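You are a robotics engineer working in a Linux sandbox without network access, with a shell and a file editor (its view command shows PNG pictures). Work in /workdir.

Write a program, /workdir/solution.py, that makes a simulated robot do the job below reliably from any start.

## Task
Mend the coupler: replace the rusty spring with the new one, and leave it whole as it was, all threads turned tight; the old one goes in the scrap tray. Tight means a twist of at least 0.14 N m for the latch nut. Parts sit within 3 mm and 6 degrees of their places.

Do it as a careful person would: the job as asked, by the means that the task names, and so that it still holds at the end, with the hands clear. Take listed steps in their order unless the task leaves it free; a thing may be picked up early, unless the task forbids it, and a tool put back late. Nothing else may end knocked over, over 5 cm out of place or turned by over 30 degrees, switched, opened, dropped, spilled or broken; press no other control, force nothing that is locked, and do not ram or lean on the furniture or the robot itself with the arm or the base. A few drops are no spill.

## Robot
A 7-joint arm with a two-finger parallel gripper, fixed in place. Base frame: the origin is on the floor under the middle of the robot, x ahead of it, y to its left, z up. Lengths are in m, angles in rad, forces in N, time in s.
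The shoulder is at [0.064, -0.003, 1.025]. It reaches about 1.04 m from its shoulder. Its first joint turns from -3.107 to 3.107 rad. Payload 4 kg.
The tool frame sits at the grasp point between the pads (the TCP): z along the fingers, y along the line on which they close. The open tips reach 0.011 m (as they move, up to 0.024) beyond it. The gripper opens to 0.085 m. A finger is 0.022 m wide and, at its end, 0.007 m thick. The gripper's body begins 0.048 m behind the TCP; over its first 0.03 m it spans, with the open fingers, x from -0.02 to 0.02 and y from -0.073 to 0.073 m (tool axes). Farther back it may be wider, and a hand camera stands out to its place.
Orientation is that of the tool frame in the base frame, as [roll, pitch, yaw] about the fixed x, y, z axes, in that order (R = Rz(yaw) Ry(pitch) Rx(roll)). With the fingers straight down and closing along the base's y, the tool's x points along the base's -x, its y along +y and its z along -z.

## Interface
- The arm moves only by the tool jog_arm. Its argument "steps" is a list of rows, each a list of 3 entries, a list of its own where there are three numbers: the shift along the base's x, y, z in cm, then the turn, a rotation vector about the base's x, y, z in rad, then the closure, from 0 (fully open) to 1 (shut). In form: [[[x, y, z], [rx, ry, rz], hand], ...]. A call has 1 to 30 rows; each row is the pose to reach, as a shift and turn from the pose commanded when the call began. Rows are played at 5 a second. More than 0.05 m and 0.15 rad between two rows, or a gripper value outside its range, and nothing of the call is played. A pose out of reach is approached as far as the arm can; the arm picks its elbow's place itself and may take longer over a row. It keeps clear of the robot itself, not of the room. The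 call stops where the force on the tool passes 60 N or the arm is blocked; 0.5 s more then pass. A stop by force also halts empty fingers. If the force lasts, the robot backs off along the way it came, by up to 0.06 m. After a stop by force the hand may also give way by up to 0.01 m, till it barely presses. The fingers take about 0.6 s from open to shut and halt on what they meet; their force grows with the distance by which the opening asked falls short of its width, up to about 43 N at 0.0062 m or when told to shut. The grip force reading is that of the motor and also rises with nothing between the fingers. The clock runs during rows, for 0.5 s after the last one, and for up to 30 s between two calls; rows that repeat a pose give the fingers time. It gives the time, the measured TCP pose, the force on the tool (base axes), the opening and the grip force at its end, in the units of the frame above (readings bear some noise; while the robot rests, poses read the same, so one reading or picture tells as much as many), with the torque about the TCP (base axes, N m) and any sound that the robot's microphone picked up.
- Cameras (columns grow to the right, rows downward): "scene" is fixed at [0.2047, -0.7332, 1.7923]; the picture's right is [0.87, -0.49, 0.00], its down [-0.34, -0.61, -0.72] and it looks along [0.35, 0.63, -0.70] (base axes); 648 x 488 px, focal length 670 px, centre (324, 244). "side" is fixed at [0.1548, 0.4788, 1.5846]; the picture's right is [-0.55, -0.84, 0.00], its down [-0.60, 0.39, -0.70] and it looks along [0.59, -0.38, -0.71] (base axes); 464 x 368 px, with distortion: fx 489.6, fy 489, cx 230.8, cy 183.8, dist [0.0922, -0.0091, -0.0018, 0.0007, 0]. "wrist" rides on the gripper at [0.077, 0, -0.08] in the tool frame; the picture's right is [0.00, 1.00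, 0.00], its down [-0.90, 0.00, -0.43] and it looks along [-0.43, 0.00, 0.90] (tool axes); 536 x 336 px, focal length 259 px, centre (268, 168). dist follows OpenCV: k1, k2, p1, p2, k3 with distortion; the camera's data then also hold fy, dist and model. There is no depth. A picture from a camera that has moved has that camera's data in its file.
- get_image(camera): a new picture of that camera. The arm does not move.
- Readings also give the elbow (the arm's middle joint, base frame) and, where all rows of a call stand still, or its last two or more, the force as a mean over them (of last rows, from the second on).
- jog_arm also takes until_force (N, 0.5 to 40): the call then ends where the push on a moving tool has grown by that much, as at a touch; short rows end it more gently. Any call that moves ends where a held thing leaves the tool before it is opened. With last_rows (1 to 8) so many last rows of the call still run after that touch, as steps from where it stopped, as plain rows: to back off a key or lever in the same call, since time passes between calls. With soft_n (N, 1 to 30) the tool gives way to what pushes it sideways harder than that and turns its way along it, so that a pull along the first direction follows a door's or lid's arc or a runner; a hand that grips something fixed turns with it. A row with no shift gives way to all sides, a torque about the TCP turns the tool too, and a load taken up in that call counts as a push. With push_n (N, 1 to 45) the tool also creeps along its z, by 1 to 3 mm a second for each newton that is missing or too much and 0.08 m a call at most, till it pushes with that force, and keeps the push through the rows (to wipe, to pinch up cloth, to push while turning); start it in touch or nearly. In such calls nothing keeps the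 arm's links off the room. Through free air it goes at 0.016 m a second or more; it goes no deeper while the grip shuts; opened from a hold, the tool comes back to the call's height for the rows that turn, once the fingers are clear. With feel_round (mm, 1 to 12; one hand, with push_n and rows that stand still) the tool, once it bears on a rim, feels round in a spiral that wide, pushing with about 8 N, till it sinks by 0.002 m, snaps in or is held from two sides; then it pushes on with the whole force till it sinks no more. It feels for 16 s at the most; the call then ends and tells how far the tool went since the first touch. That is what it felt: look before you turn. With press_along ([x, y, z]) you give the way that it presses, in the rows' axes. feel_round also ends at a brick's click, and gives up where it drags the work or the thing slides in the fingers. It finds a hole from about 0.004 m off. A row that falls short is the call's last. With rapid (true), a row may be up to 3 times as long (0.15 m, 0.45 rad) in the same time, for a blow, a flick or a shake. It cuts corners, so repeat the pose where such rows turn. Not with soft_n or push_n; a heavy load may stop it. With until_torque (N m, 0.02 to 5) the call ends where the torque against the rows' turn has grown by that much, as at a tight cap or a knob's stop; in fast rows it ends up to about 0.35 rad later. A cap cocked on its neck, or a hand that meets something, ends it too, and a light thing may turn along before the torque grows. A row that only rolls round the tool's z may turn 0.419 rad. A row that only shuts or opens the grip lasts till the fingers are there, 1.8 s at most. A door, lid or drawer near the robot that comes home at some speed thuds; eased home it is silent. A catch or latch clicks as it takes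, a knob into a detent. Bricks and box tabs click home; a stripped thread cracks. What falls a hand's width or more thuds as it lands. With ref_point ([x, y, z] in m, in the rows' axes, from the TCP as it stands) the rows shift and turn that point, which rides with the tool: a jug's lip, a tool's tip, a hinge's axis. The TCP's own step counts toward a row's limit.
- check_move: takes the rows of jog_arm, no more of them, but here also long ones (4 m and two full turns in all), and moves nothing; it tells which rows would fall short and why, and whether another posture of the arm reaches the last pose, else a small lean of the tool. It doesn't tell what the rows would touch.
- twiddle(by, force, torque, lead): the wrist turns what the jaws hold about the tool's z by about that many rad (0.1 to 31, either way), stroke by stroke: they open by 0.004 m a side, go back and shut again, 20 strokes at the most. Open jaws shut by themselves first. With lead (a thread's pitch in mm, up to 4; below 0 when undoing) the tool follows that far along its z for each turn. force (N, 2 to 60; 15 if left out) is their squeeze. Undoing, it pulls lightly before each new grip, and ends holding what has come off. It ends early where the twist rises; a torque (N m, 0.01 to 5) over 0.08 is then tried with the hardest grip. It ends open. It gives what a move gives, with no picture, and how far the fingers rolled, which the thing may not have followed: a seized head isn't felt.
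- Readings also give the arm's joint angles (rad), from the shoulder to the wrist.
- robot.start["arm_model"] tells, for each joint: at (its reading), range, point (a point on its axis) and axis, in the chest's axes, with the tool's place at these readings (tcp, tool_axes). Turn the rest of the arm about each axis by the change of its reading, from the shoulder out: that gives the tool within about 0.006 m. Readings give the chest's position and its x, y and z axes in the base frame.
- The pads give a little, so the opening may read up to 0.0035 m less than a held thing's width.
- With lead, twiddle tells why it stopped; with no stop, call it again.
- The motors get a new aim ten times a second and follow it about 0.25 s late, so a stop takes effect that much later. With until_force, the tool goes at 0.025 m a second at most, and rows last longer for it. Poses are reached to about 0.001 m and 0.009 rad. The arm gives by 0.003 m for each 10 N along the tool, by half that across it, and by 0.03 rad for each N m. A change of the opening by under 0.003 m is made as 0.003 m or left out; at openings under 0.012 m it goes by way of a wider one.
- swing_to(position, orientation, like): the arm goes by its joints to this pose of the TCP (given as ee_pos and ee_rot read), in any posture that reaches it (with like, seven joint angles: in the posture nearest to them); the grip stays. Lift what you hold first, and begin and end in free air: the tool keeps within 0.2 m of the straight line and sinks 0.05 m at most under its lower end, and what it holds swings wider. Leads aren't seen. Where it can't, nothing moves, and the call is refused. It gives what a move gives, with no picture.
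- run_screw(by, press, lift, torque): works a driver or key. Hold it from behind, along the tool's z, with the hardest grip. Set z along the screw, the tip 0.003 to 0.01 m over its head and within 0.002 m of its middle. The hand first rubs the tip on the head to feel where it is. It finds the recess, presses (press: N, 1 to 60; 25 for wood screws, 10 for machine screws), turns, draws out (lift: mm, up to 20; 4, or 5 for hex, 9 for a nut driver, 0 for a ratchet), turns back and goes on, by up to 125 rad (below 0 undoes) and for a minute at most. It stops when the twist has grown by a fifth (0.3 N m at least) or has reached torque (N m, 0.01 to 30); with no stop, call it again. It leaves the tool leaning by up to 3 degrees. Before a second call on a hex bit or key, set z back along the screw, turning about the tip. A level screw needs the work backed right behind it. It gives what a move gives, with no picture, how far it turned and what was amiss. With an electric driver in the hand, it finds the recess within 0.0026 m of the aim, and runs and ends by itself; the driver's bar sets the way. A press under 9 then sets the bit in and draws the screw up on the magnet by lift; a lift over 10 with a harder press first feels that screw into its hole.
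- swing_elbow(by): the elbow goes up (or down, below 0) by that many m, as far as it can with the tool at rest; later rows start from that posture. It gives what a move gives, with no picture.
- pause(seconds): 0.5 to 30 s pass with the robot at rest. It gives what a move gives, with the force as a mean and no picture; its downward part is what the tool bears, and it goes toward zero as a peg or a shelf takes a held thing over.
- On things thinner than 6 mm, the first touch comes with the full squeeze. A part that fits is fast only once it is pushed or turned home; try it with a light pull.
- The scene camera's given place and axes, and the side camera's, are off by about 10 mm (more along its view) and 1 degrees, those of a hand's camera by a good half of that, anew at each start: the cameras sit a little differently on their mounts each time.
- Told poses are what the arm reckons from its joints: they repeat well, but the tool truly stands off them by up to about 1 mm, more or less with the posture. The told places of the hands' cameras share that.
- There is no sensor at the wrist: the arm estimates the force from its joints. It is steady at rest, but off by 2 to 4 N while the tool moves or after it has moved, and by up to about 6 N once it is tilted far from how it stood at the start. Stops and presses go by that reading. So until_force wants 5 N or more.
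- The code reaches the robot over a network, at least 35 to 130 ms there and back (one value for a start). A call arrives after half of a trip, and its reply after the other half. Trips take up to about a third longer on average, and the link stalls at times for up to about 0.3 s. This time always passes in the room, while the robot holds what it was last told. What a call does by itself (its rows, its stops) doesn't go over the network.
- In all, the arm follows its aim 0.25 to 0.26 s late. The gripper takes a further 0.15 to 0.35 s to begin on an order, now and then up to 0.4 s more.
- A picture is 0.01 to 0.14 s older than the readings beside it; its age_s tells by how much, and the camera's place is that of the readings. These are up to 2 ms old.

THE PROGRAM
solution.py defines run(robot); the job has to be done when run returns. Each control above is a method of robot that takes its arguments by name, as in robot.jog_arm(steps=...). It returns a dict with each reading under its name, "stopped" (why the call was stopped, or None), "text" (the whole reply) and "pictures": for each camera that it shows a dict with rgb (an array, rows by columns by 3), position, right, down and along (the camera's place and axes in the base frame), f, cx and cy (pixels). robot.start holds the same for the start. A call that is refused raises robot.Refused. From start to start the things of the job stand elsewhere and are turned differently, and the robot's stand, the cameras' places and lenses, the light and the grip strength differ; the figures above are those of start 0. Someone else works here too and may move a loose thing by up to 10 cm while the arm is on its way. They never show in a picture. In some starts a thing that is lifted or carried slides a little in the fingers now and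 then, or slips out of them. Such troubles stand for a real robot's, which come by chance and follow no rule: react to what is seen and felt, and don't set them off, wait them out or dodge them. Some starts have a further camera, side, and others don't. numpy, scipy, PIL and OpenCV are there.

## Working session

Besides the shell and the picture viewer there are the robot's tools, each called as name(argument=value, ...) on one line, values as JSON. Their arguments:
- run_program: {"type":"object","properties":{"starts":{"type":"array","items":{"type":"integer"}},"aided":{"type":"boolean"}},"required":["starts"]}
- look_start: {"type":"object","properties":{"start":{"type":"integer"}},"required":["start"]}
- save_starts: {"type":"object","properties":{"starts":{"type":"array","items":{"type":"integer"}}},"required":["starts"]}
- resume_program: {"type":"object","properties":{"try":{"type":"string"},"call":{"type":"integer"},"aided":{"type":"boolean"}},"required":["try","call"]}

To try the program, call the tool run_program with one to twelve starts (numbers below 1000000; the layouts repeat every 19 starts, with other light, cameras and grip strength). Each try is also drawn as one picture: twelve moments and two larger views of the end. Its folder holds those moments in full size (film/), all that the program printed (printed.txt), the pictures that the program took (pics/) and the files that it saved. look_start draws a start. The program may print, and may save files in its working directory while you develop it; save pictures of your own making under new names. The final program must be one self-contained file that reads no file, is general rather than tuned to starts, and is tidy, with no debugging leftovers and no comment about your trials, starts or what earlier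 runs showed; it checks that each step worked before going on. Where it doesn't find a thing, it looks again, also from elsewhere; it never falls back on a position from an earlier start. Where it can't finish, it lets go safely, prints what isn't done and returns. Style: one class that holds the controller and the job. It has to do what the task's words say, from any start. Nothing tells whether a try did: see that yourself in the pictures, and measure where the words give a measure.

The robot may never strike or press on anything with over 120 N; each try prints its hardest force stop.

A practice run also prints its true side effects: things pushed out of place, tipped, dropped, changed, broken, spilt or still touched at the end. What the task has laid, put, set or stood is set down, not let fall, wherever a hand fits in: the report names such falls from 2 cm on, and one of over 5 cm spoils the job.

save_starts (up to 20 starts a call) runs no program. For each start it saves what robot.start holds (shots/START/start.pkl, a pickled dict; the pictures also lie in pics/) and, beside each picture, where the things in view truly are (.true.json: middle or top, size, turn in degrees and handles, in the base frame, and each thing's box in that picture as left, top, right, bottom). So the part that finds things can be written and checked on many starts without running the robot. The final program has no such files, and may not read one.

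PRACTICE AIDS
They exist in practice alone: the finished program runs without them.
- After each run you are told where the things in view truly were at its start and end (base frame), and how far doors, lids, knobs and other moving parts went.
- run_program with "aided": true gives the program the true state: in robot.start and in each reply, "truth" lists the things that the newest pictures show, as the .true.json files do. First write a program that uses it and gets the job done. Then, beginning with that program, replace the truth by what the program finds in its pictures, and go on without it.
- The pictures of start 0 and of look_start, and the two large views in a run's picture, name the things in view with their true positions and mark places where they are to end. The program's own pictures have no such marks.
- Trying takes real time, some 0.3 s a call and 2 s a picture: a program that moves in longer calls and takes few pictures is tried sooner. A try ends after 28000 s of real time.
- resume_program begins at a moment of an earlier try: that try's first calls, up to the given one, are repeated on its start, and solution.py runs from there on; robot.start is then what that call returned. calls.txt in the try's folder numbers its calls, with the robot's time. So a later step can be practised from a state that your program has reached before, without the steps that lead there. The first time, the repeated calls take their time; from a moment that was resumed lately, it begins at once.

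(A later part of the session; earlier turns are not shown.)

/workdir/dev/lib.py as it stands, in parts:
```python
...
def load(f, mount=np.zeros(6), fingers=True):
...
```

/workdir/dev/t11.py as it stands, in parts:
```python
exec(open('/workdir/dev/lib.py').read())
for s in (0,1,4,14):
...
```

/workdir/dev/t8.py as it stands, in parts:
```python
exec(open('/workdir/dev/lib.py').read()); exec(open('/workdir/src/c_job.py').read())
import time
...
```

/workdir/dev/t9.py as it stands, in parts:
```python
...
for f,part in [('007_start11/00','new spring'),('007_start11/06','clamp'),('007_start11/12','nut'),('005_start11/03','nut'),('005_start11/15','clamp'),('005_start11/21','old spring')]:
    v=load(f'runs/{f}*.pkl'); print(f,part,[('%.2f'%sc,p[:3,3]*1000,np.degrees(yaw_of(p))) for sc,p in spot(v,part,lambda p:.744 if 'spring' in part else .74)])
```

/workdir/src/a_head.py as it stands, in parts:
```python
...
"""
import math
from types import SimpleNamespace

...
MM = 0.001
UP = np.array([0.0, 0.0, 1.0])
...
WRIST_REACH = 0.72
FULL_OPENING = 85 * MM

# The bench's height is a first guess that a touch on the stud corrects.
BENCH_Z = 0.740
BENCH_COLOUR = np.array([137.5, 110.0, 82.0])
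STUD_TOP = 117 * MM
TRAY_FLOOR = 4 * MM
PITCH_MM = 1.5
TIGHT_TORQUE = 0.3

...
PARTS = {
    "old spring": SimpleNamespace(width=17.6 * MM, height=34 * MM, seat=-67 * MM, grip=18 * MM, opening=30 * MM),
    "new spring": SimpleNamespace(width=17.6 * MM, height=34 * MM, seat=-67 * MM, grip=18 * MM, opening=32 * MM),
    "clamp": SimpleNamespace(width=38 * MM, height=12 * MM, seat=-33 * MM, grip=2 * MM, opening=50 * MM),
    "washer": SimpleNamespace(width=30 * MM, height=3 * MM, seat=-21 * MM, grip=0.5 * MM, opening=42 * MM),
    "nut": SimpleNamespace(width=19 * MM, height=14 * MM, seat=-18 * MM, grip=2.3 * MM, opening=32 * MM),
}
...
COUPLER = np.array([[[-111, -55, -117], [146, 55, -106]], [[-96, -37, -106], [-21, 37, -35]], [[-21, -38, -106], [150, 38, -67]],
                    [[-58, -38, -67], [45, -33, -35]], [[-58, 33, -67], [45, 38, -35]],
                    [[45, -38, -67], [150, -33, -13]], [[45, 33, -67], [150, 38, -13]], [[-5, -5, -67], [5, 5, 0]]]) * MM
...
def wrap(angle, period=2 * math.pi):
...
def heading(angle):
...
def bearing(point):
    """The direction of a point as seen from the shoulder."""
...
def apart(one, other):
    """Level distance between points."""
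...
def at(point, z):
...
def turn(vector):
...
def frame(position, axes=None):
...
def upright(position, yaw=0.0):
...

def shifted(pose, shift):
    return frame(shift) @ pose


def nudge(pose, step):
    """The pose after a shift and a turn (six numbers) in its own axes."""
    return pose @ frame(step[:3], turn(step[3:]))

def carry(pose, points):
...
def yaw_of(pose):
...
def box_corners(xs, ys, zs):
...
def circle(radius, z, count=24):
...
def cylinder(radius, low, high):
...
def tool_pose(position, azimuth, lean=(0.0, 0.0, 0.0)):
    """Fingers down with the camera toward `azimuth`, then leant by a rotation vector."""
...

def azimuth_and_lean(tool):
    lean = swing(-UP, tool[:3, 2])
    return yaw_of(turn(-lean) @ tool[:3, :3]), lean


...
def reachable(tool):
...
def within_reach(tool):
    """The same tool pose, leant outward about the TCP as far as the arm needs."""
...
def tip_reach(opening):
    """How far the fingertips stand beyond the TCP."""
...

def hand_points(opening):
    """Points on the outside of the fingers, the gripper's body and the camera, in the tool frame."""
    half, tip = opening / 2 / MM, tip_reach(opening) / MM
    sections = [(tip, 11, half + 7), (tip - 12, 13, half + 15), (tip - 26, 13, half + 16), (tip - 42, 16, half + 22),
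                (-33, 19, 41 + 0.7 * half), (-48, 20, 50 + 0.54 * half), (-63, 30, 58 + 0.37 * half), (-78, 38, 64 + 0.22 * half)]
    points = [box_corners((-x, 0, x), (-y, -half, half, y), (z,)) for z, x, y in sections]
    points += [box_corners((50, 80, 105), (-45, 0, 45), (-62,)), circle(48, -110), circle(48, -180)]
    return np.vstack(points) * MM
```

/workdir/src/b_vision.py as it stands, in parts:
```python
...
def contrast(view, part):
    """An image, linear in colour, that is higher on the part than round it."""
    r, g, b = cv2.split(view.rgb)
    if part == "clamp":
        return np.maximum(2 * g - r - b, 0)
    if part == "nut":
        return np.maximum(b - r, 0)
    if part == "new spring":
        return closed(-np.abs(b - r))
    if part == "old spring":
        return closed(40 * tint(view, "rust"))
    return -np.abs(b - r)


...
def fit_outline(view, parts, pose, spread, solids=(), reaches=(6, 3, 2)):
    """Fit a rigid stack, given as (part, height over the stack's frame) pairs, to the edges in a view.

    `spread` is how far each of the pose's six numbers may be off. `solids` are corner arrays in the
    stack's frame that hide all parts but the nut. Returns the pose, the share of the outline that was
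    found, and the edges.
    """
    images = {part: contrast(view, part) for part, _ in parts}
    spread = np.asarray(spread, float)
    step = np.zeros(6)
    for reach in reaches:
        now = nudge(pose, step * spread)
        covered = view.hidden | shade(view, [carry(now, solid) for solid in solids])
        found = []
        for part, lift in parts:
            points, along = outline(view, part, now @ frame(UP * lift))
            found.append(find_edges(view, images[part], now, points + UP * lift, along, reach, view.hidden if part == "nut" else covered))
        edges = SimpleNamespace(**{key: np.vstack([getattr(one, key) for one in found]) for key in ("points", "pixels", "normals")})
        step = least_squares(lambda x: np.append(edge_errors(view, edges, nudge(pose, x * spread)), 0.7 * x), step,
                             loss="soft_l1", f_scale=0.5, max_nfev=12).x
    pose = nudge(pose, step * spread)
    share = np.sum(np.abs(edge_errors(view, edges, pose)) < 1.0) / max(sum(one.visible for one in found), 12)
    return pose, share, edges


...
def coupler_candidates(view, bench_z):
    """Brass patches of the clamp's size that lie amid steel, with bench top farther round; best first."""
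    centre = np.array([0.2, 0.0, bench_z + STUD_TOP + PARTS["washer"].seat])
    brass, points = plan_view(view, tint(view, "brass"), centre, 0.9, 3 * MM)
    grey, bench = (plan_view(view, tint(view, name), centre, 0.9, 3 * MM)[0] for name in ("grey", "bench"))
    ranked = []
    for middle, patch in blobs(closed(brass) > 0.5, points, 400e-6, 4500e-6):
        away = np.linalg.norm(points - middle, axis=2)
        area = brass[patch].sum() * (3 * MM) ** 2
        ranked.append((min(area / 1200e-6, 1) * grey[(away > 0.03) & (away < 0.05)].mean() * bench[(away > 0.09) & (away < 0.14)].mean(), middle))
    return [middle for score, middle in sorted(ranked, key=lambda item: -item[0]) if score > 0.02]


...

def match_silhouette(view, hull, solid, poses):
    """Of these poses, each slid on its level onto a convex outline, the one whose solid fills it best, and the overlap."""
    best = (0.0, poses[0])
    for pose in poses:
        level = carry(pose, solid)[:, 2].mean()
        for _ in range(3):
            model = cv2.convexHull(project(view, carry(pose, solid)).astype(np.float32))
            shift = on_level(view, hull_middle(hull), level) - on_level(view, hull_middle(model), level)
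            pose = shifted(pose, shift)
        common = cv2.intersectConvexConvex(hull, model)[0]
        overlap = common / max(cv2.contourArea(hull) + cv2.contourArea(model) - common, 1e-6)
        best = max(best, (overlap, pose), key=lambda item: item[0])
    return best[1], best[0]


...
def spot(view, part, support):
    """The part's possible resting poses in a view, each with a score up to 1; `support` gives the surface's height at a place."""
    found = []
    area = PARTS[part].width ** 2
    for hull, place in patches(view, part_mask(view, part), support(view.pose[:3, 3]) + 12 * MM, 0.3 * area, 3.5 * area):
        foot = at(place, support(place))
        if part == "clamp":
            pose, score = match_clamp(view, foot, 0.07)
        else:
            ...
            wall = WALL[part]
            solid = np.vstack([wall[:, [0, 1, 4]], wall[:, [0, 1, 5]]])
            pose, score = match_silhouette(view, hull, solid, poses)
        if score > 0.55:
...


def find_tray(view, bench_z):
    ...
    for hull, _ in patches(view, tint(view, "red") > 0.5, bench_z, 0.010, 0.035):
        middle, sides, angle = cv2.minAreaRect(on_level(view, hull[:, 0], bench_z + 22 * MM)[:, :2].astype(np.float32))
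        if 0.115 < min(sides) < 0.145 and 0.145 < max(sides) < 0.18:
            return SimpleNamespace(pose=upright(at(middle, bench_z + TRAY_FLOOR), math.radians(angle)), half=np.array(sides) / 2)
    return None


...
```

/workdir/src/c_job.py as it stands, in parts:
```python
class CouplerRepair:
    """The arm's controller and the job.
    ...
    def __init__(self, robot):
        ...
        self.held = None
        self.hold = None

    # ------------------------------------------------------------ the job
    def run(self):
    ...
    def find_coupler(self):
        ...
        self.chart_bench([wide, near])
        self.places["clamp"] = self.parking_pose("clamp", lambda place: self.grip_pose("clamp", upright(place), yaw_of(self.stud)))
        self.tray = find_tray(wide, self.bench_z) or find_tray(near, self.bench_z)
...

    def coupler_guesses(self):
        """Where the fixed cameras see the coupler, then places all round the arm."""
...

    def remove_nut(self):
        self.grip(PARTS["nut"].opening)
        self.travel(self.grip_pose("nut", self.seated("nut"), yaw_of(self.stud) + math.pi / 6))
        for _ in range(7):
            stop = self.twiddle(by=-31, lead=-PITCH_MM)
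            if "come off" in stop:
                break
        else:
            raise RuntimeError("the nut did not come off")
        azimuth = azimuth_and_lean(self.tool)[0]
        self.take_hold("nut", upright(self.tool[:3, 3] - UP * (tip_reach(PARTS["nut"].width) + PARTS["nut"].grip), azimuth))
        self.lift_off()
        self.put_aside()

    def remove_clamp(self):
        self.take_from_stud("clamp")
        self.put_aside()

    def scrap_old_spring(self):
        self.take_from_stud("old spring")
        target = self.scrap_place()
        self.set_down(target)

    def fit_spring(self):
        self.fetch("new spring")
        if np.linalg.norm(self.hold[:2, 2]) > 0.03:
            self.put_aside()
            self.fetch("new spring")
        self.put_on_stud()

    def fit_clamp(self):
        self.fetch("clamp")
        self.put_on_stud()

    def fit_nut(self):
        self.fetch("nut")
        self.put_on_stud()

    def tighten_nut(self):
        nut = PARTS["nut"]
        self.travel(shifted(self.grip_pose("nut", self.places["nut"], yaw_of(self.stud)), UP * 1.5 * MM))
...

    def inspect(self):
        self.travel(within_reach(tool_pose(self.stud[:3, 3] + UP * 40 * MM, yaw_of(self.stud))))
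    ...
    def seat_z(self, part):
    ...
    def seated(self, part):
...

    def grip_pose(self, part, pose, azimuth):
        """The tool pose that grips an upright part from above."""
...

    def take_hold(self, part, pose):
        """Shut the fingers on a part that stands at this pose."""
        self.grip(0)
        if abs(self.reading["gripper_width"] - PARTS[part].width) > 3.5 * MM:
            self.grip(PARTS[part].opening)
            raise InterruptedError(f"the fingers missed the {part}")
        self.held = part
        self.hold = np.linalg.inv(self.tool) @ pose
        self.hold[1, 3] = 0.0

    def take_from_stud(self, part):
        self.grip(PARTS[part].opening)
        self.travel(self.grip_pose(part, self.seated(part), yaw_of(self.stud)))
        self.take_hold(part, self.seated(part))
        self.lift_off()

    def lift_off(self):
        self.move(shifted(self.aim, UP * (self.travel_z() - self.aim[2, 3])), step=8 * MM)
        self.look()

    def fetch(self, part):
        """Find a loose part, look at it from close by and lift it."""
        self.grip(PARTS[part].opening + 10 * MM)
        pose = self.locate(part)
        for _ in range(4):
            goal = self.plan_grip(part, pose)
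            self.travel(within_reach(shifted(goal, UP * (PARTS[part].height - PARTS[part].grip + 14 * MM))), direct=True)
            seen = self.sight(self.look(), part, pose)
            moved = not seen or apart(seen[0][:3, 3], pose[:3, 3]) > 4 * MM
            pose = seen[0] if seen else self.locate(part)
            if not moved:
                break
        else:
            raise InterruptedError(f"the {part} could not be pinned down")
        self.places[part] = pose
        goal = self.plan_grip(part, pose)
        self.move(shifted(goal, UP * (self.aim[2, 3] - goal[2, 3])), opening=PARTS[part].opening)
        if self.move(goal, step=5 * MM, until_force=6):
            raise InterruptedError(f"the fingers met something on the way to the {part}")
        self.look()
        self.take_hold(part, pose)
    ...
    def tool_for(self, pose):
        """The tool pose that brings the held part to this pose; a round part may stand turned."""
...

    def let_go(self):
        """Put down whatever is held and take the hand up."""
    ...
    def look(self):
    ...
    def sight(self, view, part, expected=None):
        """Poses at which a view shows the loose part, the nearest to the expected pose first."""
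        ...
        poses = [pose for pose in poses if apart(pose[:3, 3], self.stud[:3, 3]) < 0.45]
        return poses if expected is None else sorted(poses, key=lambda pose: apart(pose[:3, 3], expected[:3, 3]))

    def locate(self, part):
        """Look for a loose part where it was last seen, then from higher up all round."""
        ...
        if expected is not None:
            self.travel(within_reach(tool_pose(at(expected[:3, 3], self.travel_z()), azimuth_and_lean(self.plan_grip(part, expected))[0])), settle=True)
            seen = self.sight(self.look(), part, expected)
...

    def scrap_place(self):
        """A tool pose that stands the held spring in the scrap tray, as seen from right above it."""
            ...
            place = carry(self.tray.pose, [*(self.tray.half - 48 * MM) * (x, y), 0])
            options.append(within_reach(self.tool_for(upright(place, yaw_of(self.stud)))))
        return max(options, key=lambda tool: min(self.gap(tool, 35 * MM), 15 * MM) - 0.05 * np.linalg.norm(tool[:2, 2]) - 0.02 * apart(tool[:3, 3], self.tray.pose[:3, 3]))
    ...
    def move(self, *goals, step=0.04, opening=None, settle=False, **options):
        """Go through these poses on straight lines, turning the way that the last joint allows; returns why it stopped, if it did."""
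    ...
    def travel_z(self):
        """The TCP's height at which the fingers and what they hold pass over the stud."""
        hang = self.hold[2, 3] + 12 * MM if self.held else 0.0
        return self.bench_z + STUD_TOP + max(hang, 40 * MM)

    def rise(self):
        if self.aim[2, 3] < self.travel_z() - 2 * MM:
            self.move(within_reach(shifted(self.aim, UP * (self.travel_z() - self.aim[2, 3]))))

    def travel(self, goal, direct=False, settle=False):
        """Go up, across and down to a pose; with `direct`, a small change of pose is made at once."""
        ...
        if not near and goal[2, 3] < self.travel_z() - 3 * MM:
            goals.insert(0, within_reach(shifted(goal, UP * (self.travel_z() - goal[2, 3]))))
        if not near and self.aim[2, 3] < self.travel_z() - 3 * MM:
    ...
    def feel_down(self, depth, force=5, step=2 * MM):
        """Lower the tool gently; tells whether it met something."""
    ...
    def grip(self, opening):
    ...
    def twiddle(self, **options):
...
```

```bash
cd /workdir; grep -vE 'moved latch washer|grip<|rise<|pic [0-9a-z_]*$' runs/010_start38/log.txt | cut -c1-175 | tail -n +71 | grep -vE '^ *[0-9.]+ put_on_stud'; python3 dev/mont.py 5 2 188,130,348,300 runs/010_start38/{000,001,022,023,028,029}*.pkl runs/010_start38/03*.pkl; ls runs/010_start38/*.pkl | tail -9; uptime
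```

```text
 363.7 feel_down<put_on_stud [679.1 123.  847.9] az -104 lean 0 F [-1.1, -0.5, 2.7] w 38.0 q3 0.51 q7 -1.76  stopped in row 9: the force on the tool changed by
 368.6 locate<fetch [584.6 233.4 896.3] az -104 lean 0 F [0.1, -0.8, 0.8] w 41.6 q3 0.53 q7 -1.95  
 370.2 fetch<fit_nut [585.9 233.5 791.1] az -104 lean 0 F [-1.2, -0.4, -0.8] w 41.6 q3 0.47 q7 -1.90  
 371.7 fetch<fit_nut [585.9 233.4 791. ] az -104 lean 0 F [-1.1, -0.5, -0.8] w 31.7 q3 0.47 q7 -1.90  
 373.5 fetch<fit_nut [585.9 233.3 765.9] az -104 lean 0 F [-0.6, -0.5, 0.0] w 31.7 q3 0.46 q7 -1.89  
 375.8 fetch<fit_nut [585.6 233.8 790.9] az -103 lean 0 F [1.0, -0.2, 0.8] w 18.8 q3 0.47 q7 -1.89  
      pic 027_fetch nut true in tool [-0.2 -0.4 25.9] yaw 150 tilt 3 hold [-0.1  0.  19.8]
      pic 028_put_on_stud nut true in tool [-0.3 -0.2 25.4] yaw 150 tilt 3 hold [-0.1  0.  19.8]
 381.3 feel_down<put_on_stud [679.6 121.5 880.3] az -103 lean 0 F [-0.7, -0.1, 2.9] w 18.8 q3 0.50 q7 -1.77  stopped in row 5: the force on the tool changed by
 384.8 feel_down<put_on_stud [679.7 121.1 880.7] az -104 lean 0 F [-1.2, -0.1, 1.4] w 18.8 q3 0.49 q7 -1.77  stopped in row 5: the force on the tool changed by
 387.8 feel_down<put_on_stud [679.8 121.5 881.7] az -104 lean 0 F [-2.5, -2.5, 2.7] w 16.8 q3 0.50 q7 -1.78  stopped in row 4: the force on the tool changed by
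 391.1 feel_down<put_on_stud [680.  121.7 882. ] az -103 lean 0 F [-0.7, -1.4, 1.7] w 16.8 q3 0.49 q7 -1.77  stopped in row 5: the force on the tool changed by
 394.3 feel_down<put_on_stud [679.7 122.1 882.2] az -104 lean 0 F [-1.1, -2.0, 0.9] w 16.8 q3 0.49 q7 -1.78  stopped in row 5: the force on the tool changed by
 397.4 feel_down<put_on_stud [680.2 121.8 882.4] az -103 lean 1 F [-3.4, -2.4, 2.3] w 16.8 q3 0.49 q7 -1.77  stopped in row 4: the force on the tool changed by
 400.6 feel_down<put_on_stud [680.  121.3 882.3] az -103 lean 0 F [-2.0, -0.5, 1.0] w 16.8 q3 0.49 q7 -1.77  stopped in row 4: the force on the tool changed by
 403.8 feel_down<put_on_stud [679.7 121.  882.4] az -103 lean 1 F [-1.3, 0.3, 1.1] w 16.8 q3 0.49 q7 -1.76  stopped in row 5: the force on the tool changed by
 406.9 feel_down<put_on_stud [680.3 122.1 882.5] az -104 lean 0 F [-1.3, 0.2, 1.0] w 16.8 q3 0.49 q7 -1.78  stopped in row 5: the force on the tool changed by
 410.1 feel_down<put_on_stud [680.4 121.3 882.6] az -103 lean 1 F [-0.3, -0.7, 1.7] w 16.8 q3 0.48 q7 -1.77  stopped in row 5: the force on the tool changed by
 413.4 feel_down<put_on_stud [679.2 122.2 882.4] az -104 lean 0 F [1.1, -1.5, 2.1] w 16.8 q3 0.49 q7 -1.78  stopped in row 5: the force on the tool changed by
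 416.5 feel_down<put_on_stud [680.4 122.  882.5] az -103 lean 1 F [-0.4, -2.2, 0.6] w 16.8 q3 0.48 q7 -1.78  stopped in row 4: the force on the tool changed by
 419.6 feel_down<put_on_stud [678.1 120.  885.3] az -103 lean 1 F [1.2, -1.4, 3.3] w 0.0 q3 0.49 q7 -1.77  stopped in row 4: the force on the tool changed by
!! the nut slipped out of the fingers
!! the nut slipped out of the fingers
 427.7 overview<study [ 630.9  110.8 1087.2] az 11 lean 25 F [-0.6, 1.0, 0.6] w 84.8 q3 0.07 q7 0.02  
   truth {'name': 'latch nut', 'centre': [0.679, 0.122, 0.855], 'size': [0.019, 0.022, 0.014], 'yaw': 35.0, 'tilt': 0, 'foot_top_z': [0.848, 0.862]}
 432.2 study<step [679.1 122.1 904.6] az -104 lean 0 F [-0.7, -1.4, 1.0] w 84.8 q3 0.47 q7 -1.81  
 435.5 study<step [678.7 122.2 895.7] az -14 lean 0 F [-0.5, -0.4, 1.3] w 84.8 q3 0.13 q7 -0.38  
 440.6 study<step [678.7 122.  895.3] az 159 lean 0 F [-0.7, -1.4, 0.3] w 84.8 q3 -0.49 q7 2.37  
 441.6 study<step [679.  121.8 895.9] az 167 lean 0 F [0.7, -0.8, -0.2] w 84.8 q3 -0.52 q7 2.49  
   truth {'name': 'latch nut', 'centre': [0.679, 0.122, 0.855], 'size': [0.019, 0.022, 0.014], 'yaw': 35.0, 'tilt': 0, 'foot_top_z': [0.848, 0.862]} [-0.7 -1.9 -0.9]
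runs/010_start38/024_locate.pkl
runs/010_start38/025_fetch.pkl
runs/010_start38/026_fetch.pkl
runs/010_start38/027_fetch.pkl
runs/010_start38/028_put_on_stud.pkl
runs/010_start38/029_overview.pkl
runs/010_start38/030_study.pkl
runs/010_start38/031_study.pkl
runs/010_start38/032_study.pkl
 12:40:08 up  3:51,  0 users,  load average: 0.00, 0.02, 0.00
```

View /workdir/v/a.png

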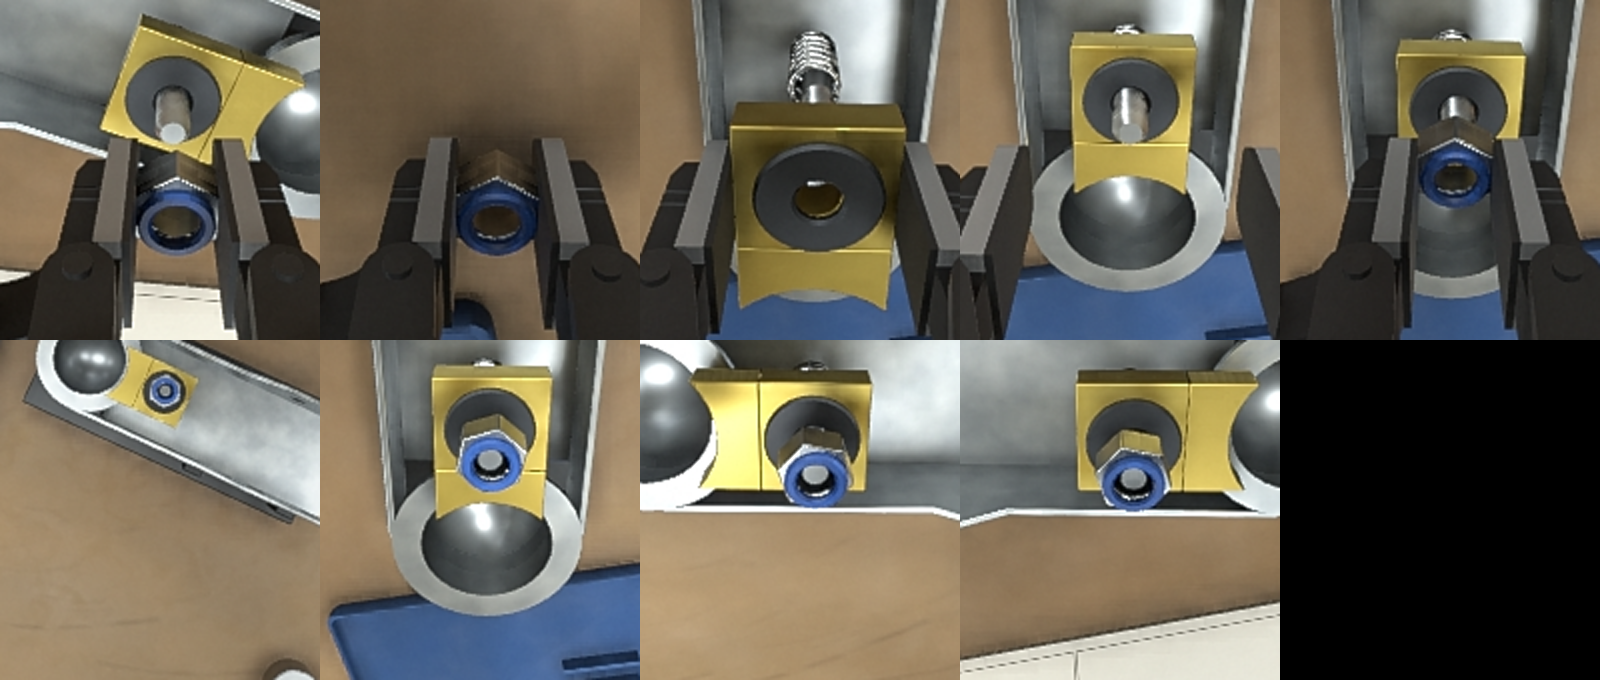

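```bash
cd /workdir; python3 - <<'EOF'
s=open('/workdir/src/a_head.py').read()
a=s.index('def hand_points')
s=s[:a]+'''@functools.cache
def hand_points(opening):
    """Points on the outside of the fingers, the gripper's body, the camera and the wrist, in the tool frame."""
    half, tip = opening / 2 / MM, tip_reach(opening) / MM
    sections = np.array([(-78, 30, 64 + 0.22 * half), (-63, 20, 58 + 0.37 * half), (-48, 20, 50 + 0.54 * half), (-33, 19, 41 + 0.7 * half),
                         (tip - 42, 15, half + 22), (tip - 26, 13, half + 16), (tip - 12, 12, half + 14), (tip, 11, half + 7)])
    points = [box_corners((60, 88), np.linspace(-45, 45, 5), (-72,)), box_corners((100, -68), (-45, 0, 45), (-97,))]
    points += [circle(50, z, 12) for z in (-105, -150, -200, -250, -310, -350)]
    for z in np.linspace(-78, tip, 18):
        x, y = (np.interp(z, sections[:, 0], sections[:, k]) for k in (1, 2))
        points.append(box_corners(np.linspace(-x, x, 5), (-y, -(y + half) / 2, -half, half, (y + half) / 2, y), (z,)))
    return np.vstack(points) * MM


# ---------------------------------------------------------------- the parts
def solid(part):
    """The corners of a part's convex hull."""
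    size = PARTS[part]
    if part == "clamp":
        return box_corners((-37 * MM, 18 * MM), (-19 * MM, 19 * MM), (0, size.height))
    if part == "nut":
        return np.vstack([circle(10.97 * MM, 0, 6), circle(10.97 * MM, 10.8 * MM, 6), circle(8 * MM, size.height)])
    return cylinder(size.width / 2, 0, size.height)


def middle(part, pose):
    return carry(pose, UP * PARTS[part].height / 2)


def lowest(part, pose):
    return carry(pose, solid(part))[:, 2].min()


def standing(pose):
    return abs(pose[2, 2]) > 0.9


def right_way_up(part, pose):
    return pose[2, 2] > 0.9 or (standing(pose) and part not in ("nut", "clamp"))


def grip_pose(part, pose, azimuth, tilt=0.0, side=0.0):
    """The tool pose that grips a resting part, which then sits `side` along the tool's x."""
    rise = middle(part, pose)[2] - lowest(part, pose) - (PARTS[part].grip if standing(pose) else 1 * MM)
    depth = (rise - (FINGER_WIDTH / 2 + side * np.sign(tilt)) * abs(math.sin(tilt))) / math.cos(tilt)
    return tilted(tool_pose(middle(part, pose), azimuth), tilt) @ frame([-side, 0, depth - tip_reach(PARTS[part].width)])


def placing_pose(part, hold, place, azimuth, tilt):
    """The tool pose at which a held part, or else a fingertip, meets the surface at `place`."""
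    tool = tilted(tool_pose(np.zeros(3), azimuth), tilt)
    tips = carry(tool, box_corners((-FINGER_WIDTH / 2, FINGER_WIDTH / 2), (0,), (tip_reach(PARTS[part].width),)))
    return shifted(tool, place - at(middle(part, tool @ hold), min(lowest(part, tool @ hold), tips[:, 2].min())))
'''
s=s.replace("import math\n","import functools\nimport math\n").replace("FULL_OPENING = 85 * MM\n","FULL_OPENING = 85 * MM\nFINGER_WIDTH = 22 * MM\n# How far a part may slide in the fingers without being lost.\nSLIDE = 10 * MM\n")
s=s.replace('''def azimuth_and_lean''','''def tilted(tool, tilt):
    """The tool pose turned about its closing line, so that the camera goes up."""
    return nudge(tool, [0, 0, 0, 0, tilt, 0])


def azimuth_and_lean''')
s=s.replace('''def shifted(pose, shift):
    return frame(shift) @ pose
''','''def shifted(pose, shift):
    return frame(shift) @ pose


def raised(pose, z):
    return frame(at(pose[:3, 3], z), pose[:3, :3])
''').replace("grip=2 * MM, opening=50","grip=1 * MM, opening=50").replace("grip=2.3 * MM","grip=1 * MM")
open('/workdir/src/a_head.py','w').write(s)

s=open('/workdir/src/c_job.py').read()
s=s.replace("self.grip_pose(","grip_pose(")
a=s.index('    def remove_nut'); b=s.index('    def inspect')
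s=s[:a]+'''    def remove_nut(self):
        self.grip(PARTS["nut"].opening)
        self.travel(shifted(grip_pose("nut", self.seated("nut"), yaw_of(self.stud) + math.pi / 6), UP * 1.3 * MM))
        for _ in range(7):
            stop = self.twiddle(by=-31, lead=-PITCH_MM)
            if "come off" in stop:
                break
        else:
            raise RuntimeError("the nut did not come off")
        self.regrip_nut()

    def regrip_nut(self):
        azimuth = azimuth_and_lean(self.tool)[0]
        self.feel_down(10 * MM)
        self.grip(PARTS["nut"].opening)
        self.move(raised(self.aim, self.seat_z("nut") + 2 * MM + tip_reach(PARTS["nut"].width)))
        self.take_hold("nut", upright(at(self.tool[:3, 3], self.stud[2, 3] + THREAD_START), azimuth))
        self.lift_off()
        self.put_aside()

    def remove_clamp(self):
        self.take_from_stud("clamp")
        self.put_aside()

    def scrap_old_spring(self):
        self.take_from_stud("old spring")
        self.set_down(self.scrap_place())

    def fit_spring(self):
        self.fetch("new spring")
        self.put_on_stud()

    def fit_clamp(self):
        self.fetch("clamp")
        self.put_on_stud()

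    def fit_nut(self):
        self.fetch("nut")
        self.put_on_stud()

    def tighten_nut(self):
        self.travel(shifted(grip_pose("nut", self.places["nut"], yaw_of(self.stud)), UP * 3 * MM))
        for _ in range(6):
            stop = self.twiddle(by=31, lead=PITCH_MM, torque=TIGHT_TORQUE)
            if "torque" in stop:
                break
        else:
            raise RuntimeError("the nut did not come tight")
        self.rise()

'''+s[b:]
a=s.index('    def grip_pose'); b=s.index('    def let_go')
s=s[:a]+'''    def take_hold(self, part, pose):
        """Shut the fingers on a part that rests at this pose."""
        opening = self.opening
        self.grip(0)
        if self.reading["gripper_width"] < 10 * MM:
            self.grip(opening)
            raise InterruptedError(f"the fingers missed the {part}")
        self.held = part
        self.hold = np.linalg.inv(self.tool) @ pose
        self.hold[1, 3] -= middle(part, self.hold)[1]
        self.tilt = math.asin(self.tool[2, 0])

    def take_from_stud(self, part):
        self.grip(PARTS[part].opening)
        self.travel(grip_pose(part, self.seated(part), yaw_of(self.stud)))
        self.take_hold(part, self.seated(part))
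        self.lift_off()

    def lift_off(self):
        self.move(raised(self.aim, self.travel_z()), step=8 * MM)
        self.look()

    def fetch(self, part):
        """Take a loose part upright into upright fingers, first turning it over or bringing it nearer where need be."""
        for _ in range(8):
            pose = self.examine(part)
            turning = None if right_way_up(part, pose) else self.plan_turn(part, pose)
            if turning:
                self.turn_over(part, pose, turning)
                continue
            self.pick(part, pose, self.plan_grip(part, pose))
            if right_way_up(part, pose) and abs(self.tilt) < 0.04:
                return
            self.put_aside()
        raise RuntimeError(f"the {part} could not be stood upright")

    def examine(self, part):
        """Find a loose part and return its pose as seen from just above it."""
        self.grip(PARTS[part].opening + 10 * MM)
        pose = self.locate(part)
        for _ in range(4):
            goal = self.plan_grip(part, pose)
            top = carry(pose, solid(part))[:, 2].max()
            self.travel(within_reach(raised(goal, top + 38 * MM)), direct=True)
            seen = self.sight(self.look(), part, pose)
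            steady = seen and apart(middle(part, seen[0]), middle(part, pose)) < 5 * MM
            pose = seen[0] if seen else self.locate(part)
            self.places[part] = pose
            if steady:
                return pose
        raise InterruptedError(f"the {part} could not be pinned down")

    def pick(self, part, pose, goal):
        """Come down round a loose part with the fingers open, and shut them."""
        self.opening = PARTS[part].opening
        self.travel(within_reach(shifted(goal, UP * 25 * MM)), direct=True)
        self.move(goal, step=5 * MM, until_force=6)
        if self.tool[2, 3] > goal[2, 3] + 4 * MM:
            raise InterruptedError(f"the fingers met something on the way to the {part}")
        self.take_hold(part, pose)
        self.look()

    def grip_azimuths(self, part, pose):
        """Where the camera may point so that the fingers close on the part's flanks."""
        if not standing(pose):
            azimuth = math.atan2(pose[1, 2], pose[0, 2])
            return [azimuth, azimuth + math.pi]
        if part == "clamp":
            return [yaw_of(pose)]
        return [bearing(pose[:3, 3]), *(yaw_of(self.stud) + np.arange(24) * math.pi / 12)]

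    def plan_grip(self, part, pose):
        """Of the grips that suit the part, one with room for the hand that is turned and tilted little."""
        best = (-math.inf, None)
        for azimuth in self.grip_azimuths(part, pose):
            for tilt in (0.0, 0.1, -0.1, 0.2, -0.2, 0.3, -0.3, 0.45, -0.45, 0.6):
                tool = grip_pose(part, pose, azimuth, tilt)
                if reachable(shifted(tool, UP * 5 * MM)):
                    worth = min(self.gap(tool, PARTS[part].opening), 8 * MM) - MM * abs(wrap(azimuth - yaw_of(self.stud))) / 2
                    best = max(best, (worth - MM * (2 * (tilt != 0) + 4 * abs(tilt)), tool), key=lambda item: item[0])
        if best[1] is None:
            raise RuntimeError(f"the {part} is out of reach")
        return best[1]

    def turns(self, part, pose):
        """The ways to give a fallen part a quarter turn where it lies: the room for the hand, and its poses before and after."""
        place = at(middle(part, pose), lowest(part, pose))
        for azimuth in self.grip_azimuths(part, pose):
            for before, after in ((-0.7, 0.87), (0.87, -0.7)):
                start = grip_pose(part, pose, azimuth, before, -np.sign(before) * 3 * MM)
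                hold = np.linalg.inv(start) @ pose
                poses = [start] + [placing_pose(part, hold, place, azimuth, tilt) for tilt in (0.0, after)]
                if (poses[2] @ hold)[2, 2] > pose[2, 2] + 0.5 or "spring" in part:
                    if all(reachable(shifted(tool, UP * 25 * MM)) for tool in poses):
                        yield min(self.gap(tool, PARTS[part].opening, part) for tool in poses), poses

    def plan_turn(self, part, pose):
        room, poses = max(self.turns(part, pose), key=lambda item: item[0], default=(0.0, None))
        return poses if room > 4 * MM else None

    def turn_over(self, part, pose, poses):
        self.pick(part, pose, poses[0])
        self.move(*(shifted(tool, UP * 14 * MM) for tool in poses))
        self.set_down(poses[-1])

    def put_aside(self):
        """Put the held part on free bench top as it was picked up; a fallen one where there is room to turn it over."""
        part, hold, tilt = self.held, self.hold, self.tilt
        fallen = not right_way_up(part, tilted(tool_pose(np.zeros(3), 0.0), tilt) @ hold)

        def judge(place, azimuth):
            tool = placing_pose(part, hold, place, azimuth, tilt)
            room = self.gap(tool, PARTS[part].opening + 10 * MM, part) if reachable(shifted(tool, UP * 25 * MM)) else -1.0
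            if fallen and room > 0:
                room = min(room, max((gap for gap, _ in self.turns(part, tool @ hold)), default=-1.0))
            return room, tool

        self.set_down(self.parking_pose(part, judge, fallen or abs(tilt) > 0.15))

    def set_down(self, goal):
        """Lower the held part till it bears, with the tool near this pose, and let go."""
        part = self.held
        self.travel(within_reach(shifted(goal, UP * (SLIDE + 4 * MM))))
        self.look()
        if not self.feel_down(2 * SLIDE + 10 * MM, step=3 * MM):
            raise InterruptedError(f"nothing bore the {part}")
        self.release()
        self.rise()

    def release(self):
        part, self.held = self.held, None
        self.places[part] = self.tool @ self.hold
        self.grip(min(self.reading["gripper_width"] + 12 * MM, FULL_OPENING))

    def put_on_stud(self):
        """Thread the held part over the stud, feeling round where it lands on the top, and lower it to its seat."""
        part = self.held
        goal = tool_pose(np.zeros(3), yaw_of(self.stud))
        goal = shifted(goal, self.stud[:3, 3] - (goal @ self.hold)[:3, 3])
        self.travel(raised(goal, self.travel_z()), settle=True)
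        view = self.look()
        doubt = SLIDE
        if part == "nut":
            goal = shifted(goal, UP * self.measure_slide(view))
            doubt = 0.0
        rings = [radius * MM * heading(yaw_of(self.stud) + angle) for radius in (2.2, 4.2) for angle in np.array([1, 4, 0, 3, 2, 5]) * math.pi / 3]
        for offset in [np.zeros(3)] + rings:
            self.move(shifted(goal, offset + UP * (3 * MM + doubt)))
            if not self.feel_down(9 * MM + 2 * doubt, 8):
                break
            goal, doubt = raised(goal, self.tool[2, 3] + MM), 0.0
            self.move(shifted(self.aim, UP * 4 * MM))
        else:
            raise InterruptedError(f"the {part} did not go over the stud")
        rest = THREAD_START if part == "nut" else PARTS[part].seat
        for force in (6, 10):
            self.feel_down(self.tool[2, 3] - goal[2, 3] - rest + doubt + 8 * MM, force, 4 * MM)
            if self.tool[2, 3] < goal[2, 3] + rest + 2 * MM:
                break
        self.release()
        self.places[part] = shifted(self.stud, UP * rest)
        self.rise()
        self.look()

    def measure_slide(self, view):
        """How far the held part has slid toward the fingertips."""
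        view.hidden[:] = 0
        fits = [fit_outline(view, [(self.held, 0)], view.tool @ shifted(self.hold, UP * slide), [0.5 * MM, 0.5 * MM, 4 * MM, 0.01, 0.03, 0.01])
                for slide in np.linspace(-SLIDE, SLIDE, 5)]
        pose, share, _ = max(fits, key=lambda fit: fit[1])
        return (np.linalg.inv(view.tool) @ pose)[2, 3] - self.hold[2, 3] if share > 0.5 else 0.0

'''+s[b:]
a=s.index('    def gap'); b=s.index('    def scrap_place')
s=s[:a]+'''    def gap(self, tool, opening, wanted=None):
        """The hand's least distance from the coupler and from tall things, which are taken to slope like the leaflet.

        Where the `wanted` part is named, low things and the other parts count too.
        """
        points = carry(tool, hand_points(opening))
        local = carry(np.linalg.inv(self.stud), points)[:, None]
        beyond = np.maximum(COUPLER[:, 0] - local, local - COUPLER[:, 1])
        gaps = [np.linalg.norm(np.maximum(beyond, 0), axis=2) + np.minimum(beyond.max(2), 0)]
        cells = (points - self.chart.points[0, 0])[:, 1::-1].T / self.chart.pixel
        rise = points[:, 2] - self.bench_z
        gaps.append(np.maximum(0.46 * rise - 0.89 * map_coordinates(self.chart.depth, cells, order=1, mode="nearest"), rise - 0.27))
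        if wanted:
            gaps.append(np.maximum(map_coordinates(self.chart.room, cells, order=1, mode="nearest") - 4 * MM, rise - 28 * MM))
            gaps += [np.linalg.norm(points - middle(part, pose), axis=1) - PARTS[part].width for part, pose in self.places.items() if part != wanted]
        return min(gap.min() for gap in gaps)

    def parking_pose(self, part, judge, any_way=False):
        """A roomy tool pose near the stud, of those that `judge` gives, with their room, for places on bare bench top."""
        every = 4 if any_way else 2
        points, room = self.chart.points[::every, ::every].reshape(-1, 3), self.chart.room[::every, ::every].ravel()
        for other, pose in self.places.items():
            if other != part:
                room = np.minimum(room, apart(points, pose[:3, 3]) - 0.04)
        spare = room - PARTS[part].opening / 2 - 12 * MM
        best = (-math.inf, 0.0, None)
        for k in np.flatnonzero((spare > 0) & (apart(points, self.stud[:3, 3]) < 0.3)):
            if reachable(tool_pose(at(points[k], self.stud[2, 3] + 45 * MM), 0.0)):
                for azimuth in yaw_of(self.stud) + (np.arange(24) * math.pi / 12 if any_way else np.zeros(1)):
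                    gap, tool = judge(points[k], azimuth)
                    worth = min(gap, 15 * MM) + 0.4 * min(spare[k], 15 * MM) - 0.04 * apart(points[k], self.stud[:3, 3])
                    best = max(best, (worth - MM * abs(wrap(azimuth - yaw_of(self.stud))) / 2, gap, tool), key=lambda item: item[0])
        if best[1] < MM:
            raise RuntimeError(f"there is no room to put the {part} down")
        return best[2]

'''+s[b:]
s=s.replace('''self.places["clamp"] = self.parking_pose("clamp", lambda place: grip_pose("clamp", upright(place), yaw_of(self.stud)))''','''self.places["clamp"] = shifted(self.parking_pose("clamp", self.judge_for_clamp), -UP * 18 * MM)''')
s=s.replace('''    def coupler_guesses''','''    def judge_for_clamp(self, place, azimuth):
        tool = grip_pose("clamp", upright(place), azimuth)
        return self.gap(tool, PARTS["clamp"].opening + 10 * MM), tool

    def coupler_guesses''')
s=s.replace('''within_reach(self.tool_for(upright(place, yaw_of(self.stud))))''','''within_reach(placing_pose(self.held, self.hold, place, yaw_of(self.stud), self.tilt))''')
s=s.replace('''        hang = self.hold[2, 3] + 12 * MM if self.held else 0.0
''','''        hang = np.linalg.norm(carry(self.hold, solid(self.held)) * (0.3, 0, 1), axis=1).max() + SLIDE + 4 * MM if self.held else 0.0
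''')
s=s.replace("within_reach(shifted(self.aim, UP * (self.travel_z() - self.aim[2, 3])))","within_reach(raised(self.aim, self.travel_z()))").replace("within_reach(shifted(goal, UP * (self.travel_z() - goal[2, 3])))","within_reach(raised(goal, self.travel_z()))")
s=s.replace("        self.hold = None\n","        self.hold = None\n        self.tilt = 0.0\n")
s=s.replace('''tool_pose(at(expected[:3, 3], self.travel_z()), azimuth_and_lean(self.plan_grip(part, expected))[0])''','''tool_pose(at(middle(part, expected), self.travel_z()), azimuth_and_lean(self.plan_grip(part, expected))[0])''')
s=s.replace("apart(pose[:3, 3], expected[:3, 3])","apart(middle(part, pose), middle(part, expected))")
open('/workdir/src/c_job.py','w').write(s)
s=open('/workdir/src/a_head.py').read()
s=s.replace("PITCH_MM = 1.5\n","# A nut that is not yet screwed on rests this far below the stud's top.\nTHREAD_START = -9 * MM\nPITCH_MM = 1.5\n")
open('/workdir/src/a_head.py','w').write(s)
s=open('/workdir/src/b_vision.py').read()
s=s.replace("hull, solid, poses)","hull, corners, poses)").replace("carry(pose, solid)","carry(pose, corners)").replace("solid = np.vstack([wall","corners = np.vstack([wall").replace("[carry(now, solid) for solid in solids]","[carry(now, corners) for corners in solids]").replace("whose solid fills","whose corners fill")
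s=s.replace("for middle, patch in blobs","for place, patch in blobs").replace("points - middle","points - place").replace(".mean(), middle))",".mean(), place))").replace("[middle for score, middle in","[place for score, place in").replace("middle, sides, angle","centre, sides, angle").replace("at(middle, bench_z","at(centre, bench_z")
open('/workdir/src/b_vision.py','w').write(s)
EOF
cat > dev/t12.py <<'EOF'
exec(open('/workdir/dev/lib.py').read()); exec(open('/workdir/src/c_job.py').read())
import time
for s in (38,39,42,44):
    j=CouplerRepair.__new__(CouplerRepair); j.__dict__.update(pickle.load(open(f'runs/009_start{s}/state.pk','rb'))); j.places['clamp']=shifted(j.places['clamp'],-UP*.018)
    def sd(goal): j.goal=goal
    j.set_down=sd
    sp=j.places['new spring']; g=j.plan_grip('new spring',sp); print(s,'grip',np.degrees(azimuth_and_lean(g)[0]-yaw_of(j.stud)),math.asin(g[2,0]),j.gap(g,.032))
    for part,rot,z in (('new spring',math.pi/2,.0088),('nut',math.pi/2,.0095),('nut',math.pi,.014)):
        pose=frame(at(sp[:3,3],.744+z),turn([0,rot,0])); j.held=part; g=j.plan_grip(part,pose); j.hold=np.linalg.inv(g)@pose; j.tilt=math.asin(g[2,0]); t0=time.time()
        try: j.put_aside()
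        except RuntimeError as e: print(e); continue
        p=j.goal@j.hold; print('  ',part,carry(np.linalg.inv(j.stud),middle(part,p))*1000,'az %.0f'%np.degrees(wrap(azimuth_and_lean(j.goal)[0]-yaw_of(j.stud))),[round(a*1000) for a,_ in j.turns(part,p)][:6],'%.1fs'%(time.time()-t0))
        if s!=38 and rot<3 and part=='nut': break
for f in ('009_start39/031','010_start38/028','010_start38/001','009_start42/032'):
    v=load(f'runs/{f}*.pkl'); j.held='nut'; j.hold=v.raw['hold']; print(f,j.measure_slide(v)*1000)
EOF
timeout 550 python3 dev/t12.py
```

```text
38 grip -30.00000000000003 -0.20000000000000004 0.025875530896863754
   new spring [  75.93 -179.23 -108.2 ] az 30 [15, 14, 12, 11] 28.0s
   nut [  75.93 -179.23 -106.03] az 30 [15, 10] 19.7s
   nut [   1.88 -213.46 -110.  ] az 0 [3, 5, 8, 9, 6, 6] 345.1s
39 grip 0.0 0.0 0.048247270920365876
   new spring [ 114.73  112.66 -108.2 ] az 0 [3, 2, -3, 2] 2.7s
there is no room to put the nut down
   nut [ 114.73  112.66 -110.  ] az 0 [-99, -96, 1, 2, -4, -4] 30.1s
42 grip 0.0 -0.1 0.0338065418410612
there is no room to put the new spring down
there is no room to put the nut down
there is no room to put the nut down
44 grip 0.0 0.0 0.05093240953848989
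there is no room to put the new spring down
there is no room to put the nut down
there is no room to put the nut down
009_start39/031 -1.064353676760721
010_start38/028 5.086891846195485
010_start38/001 -8.59344618356922
009_start42/032 -1.9958017502983427
```

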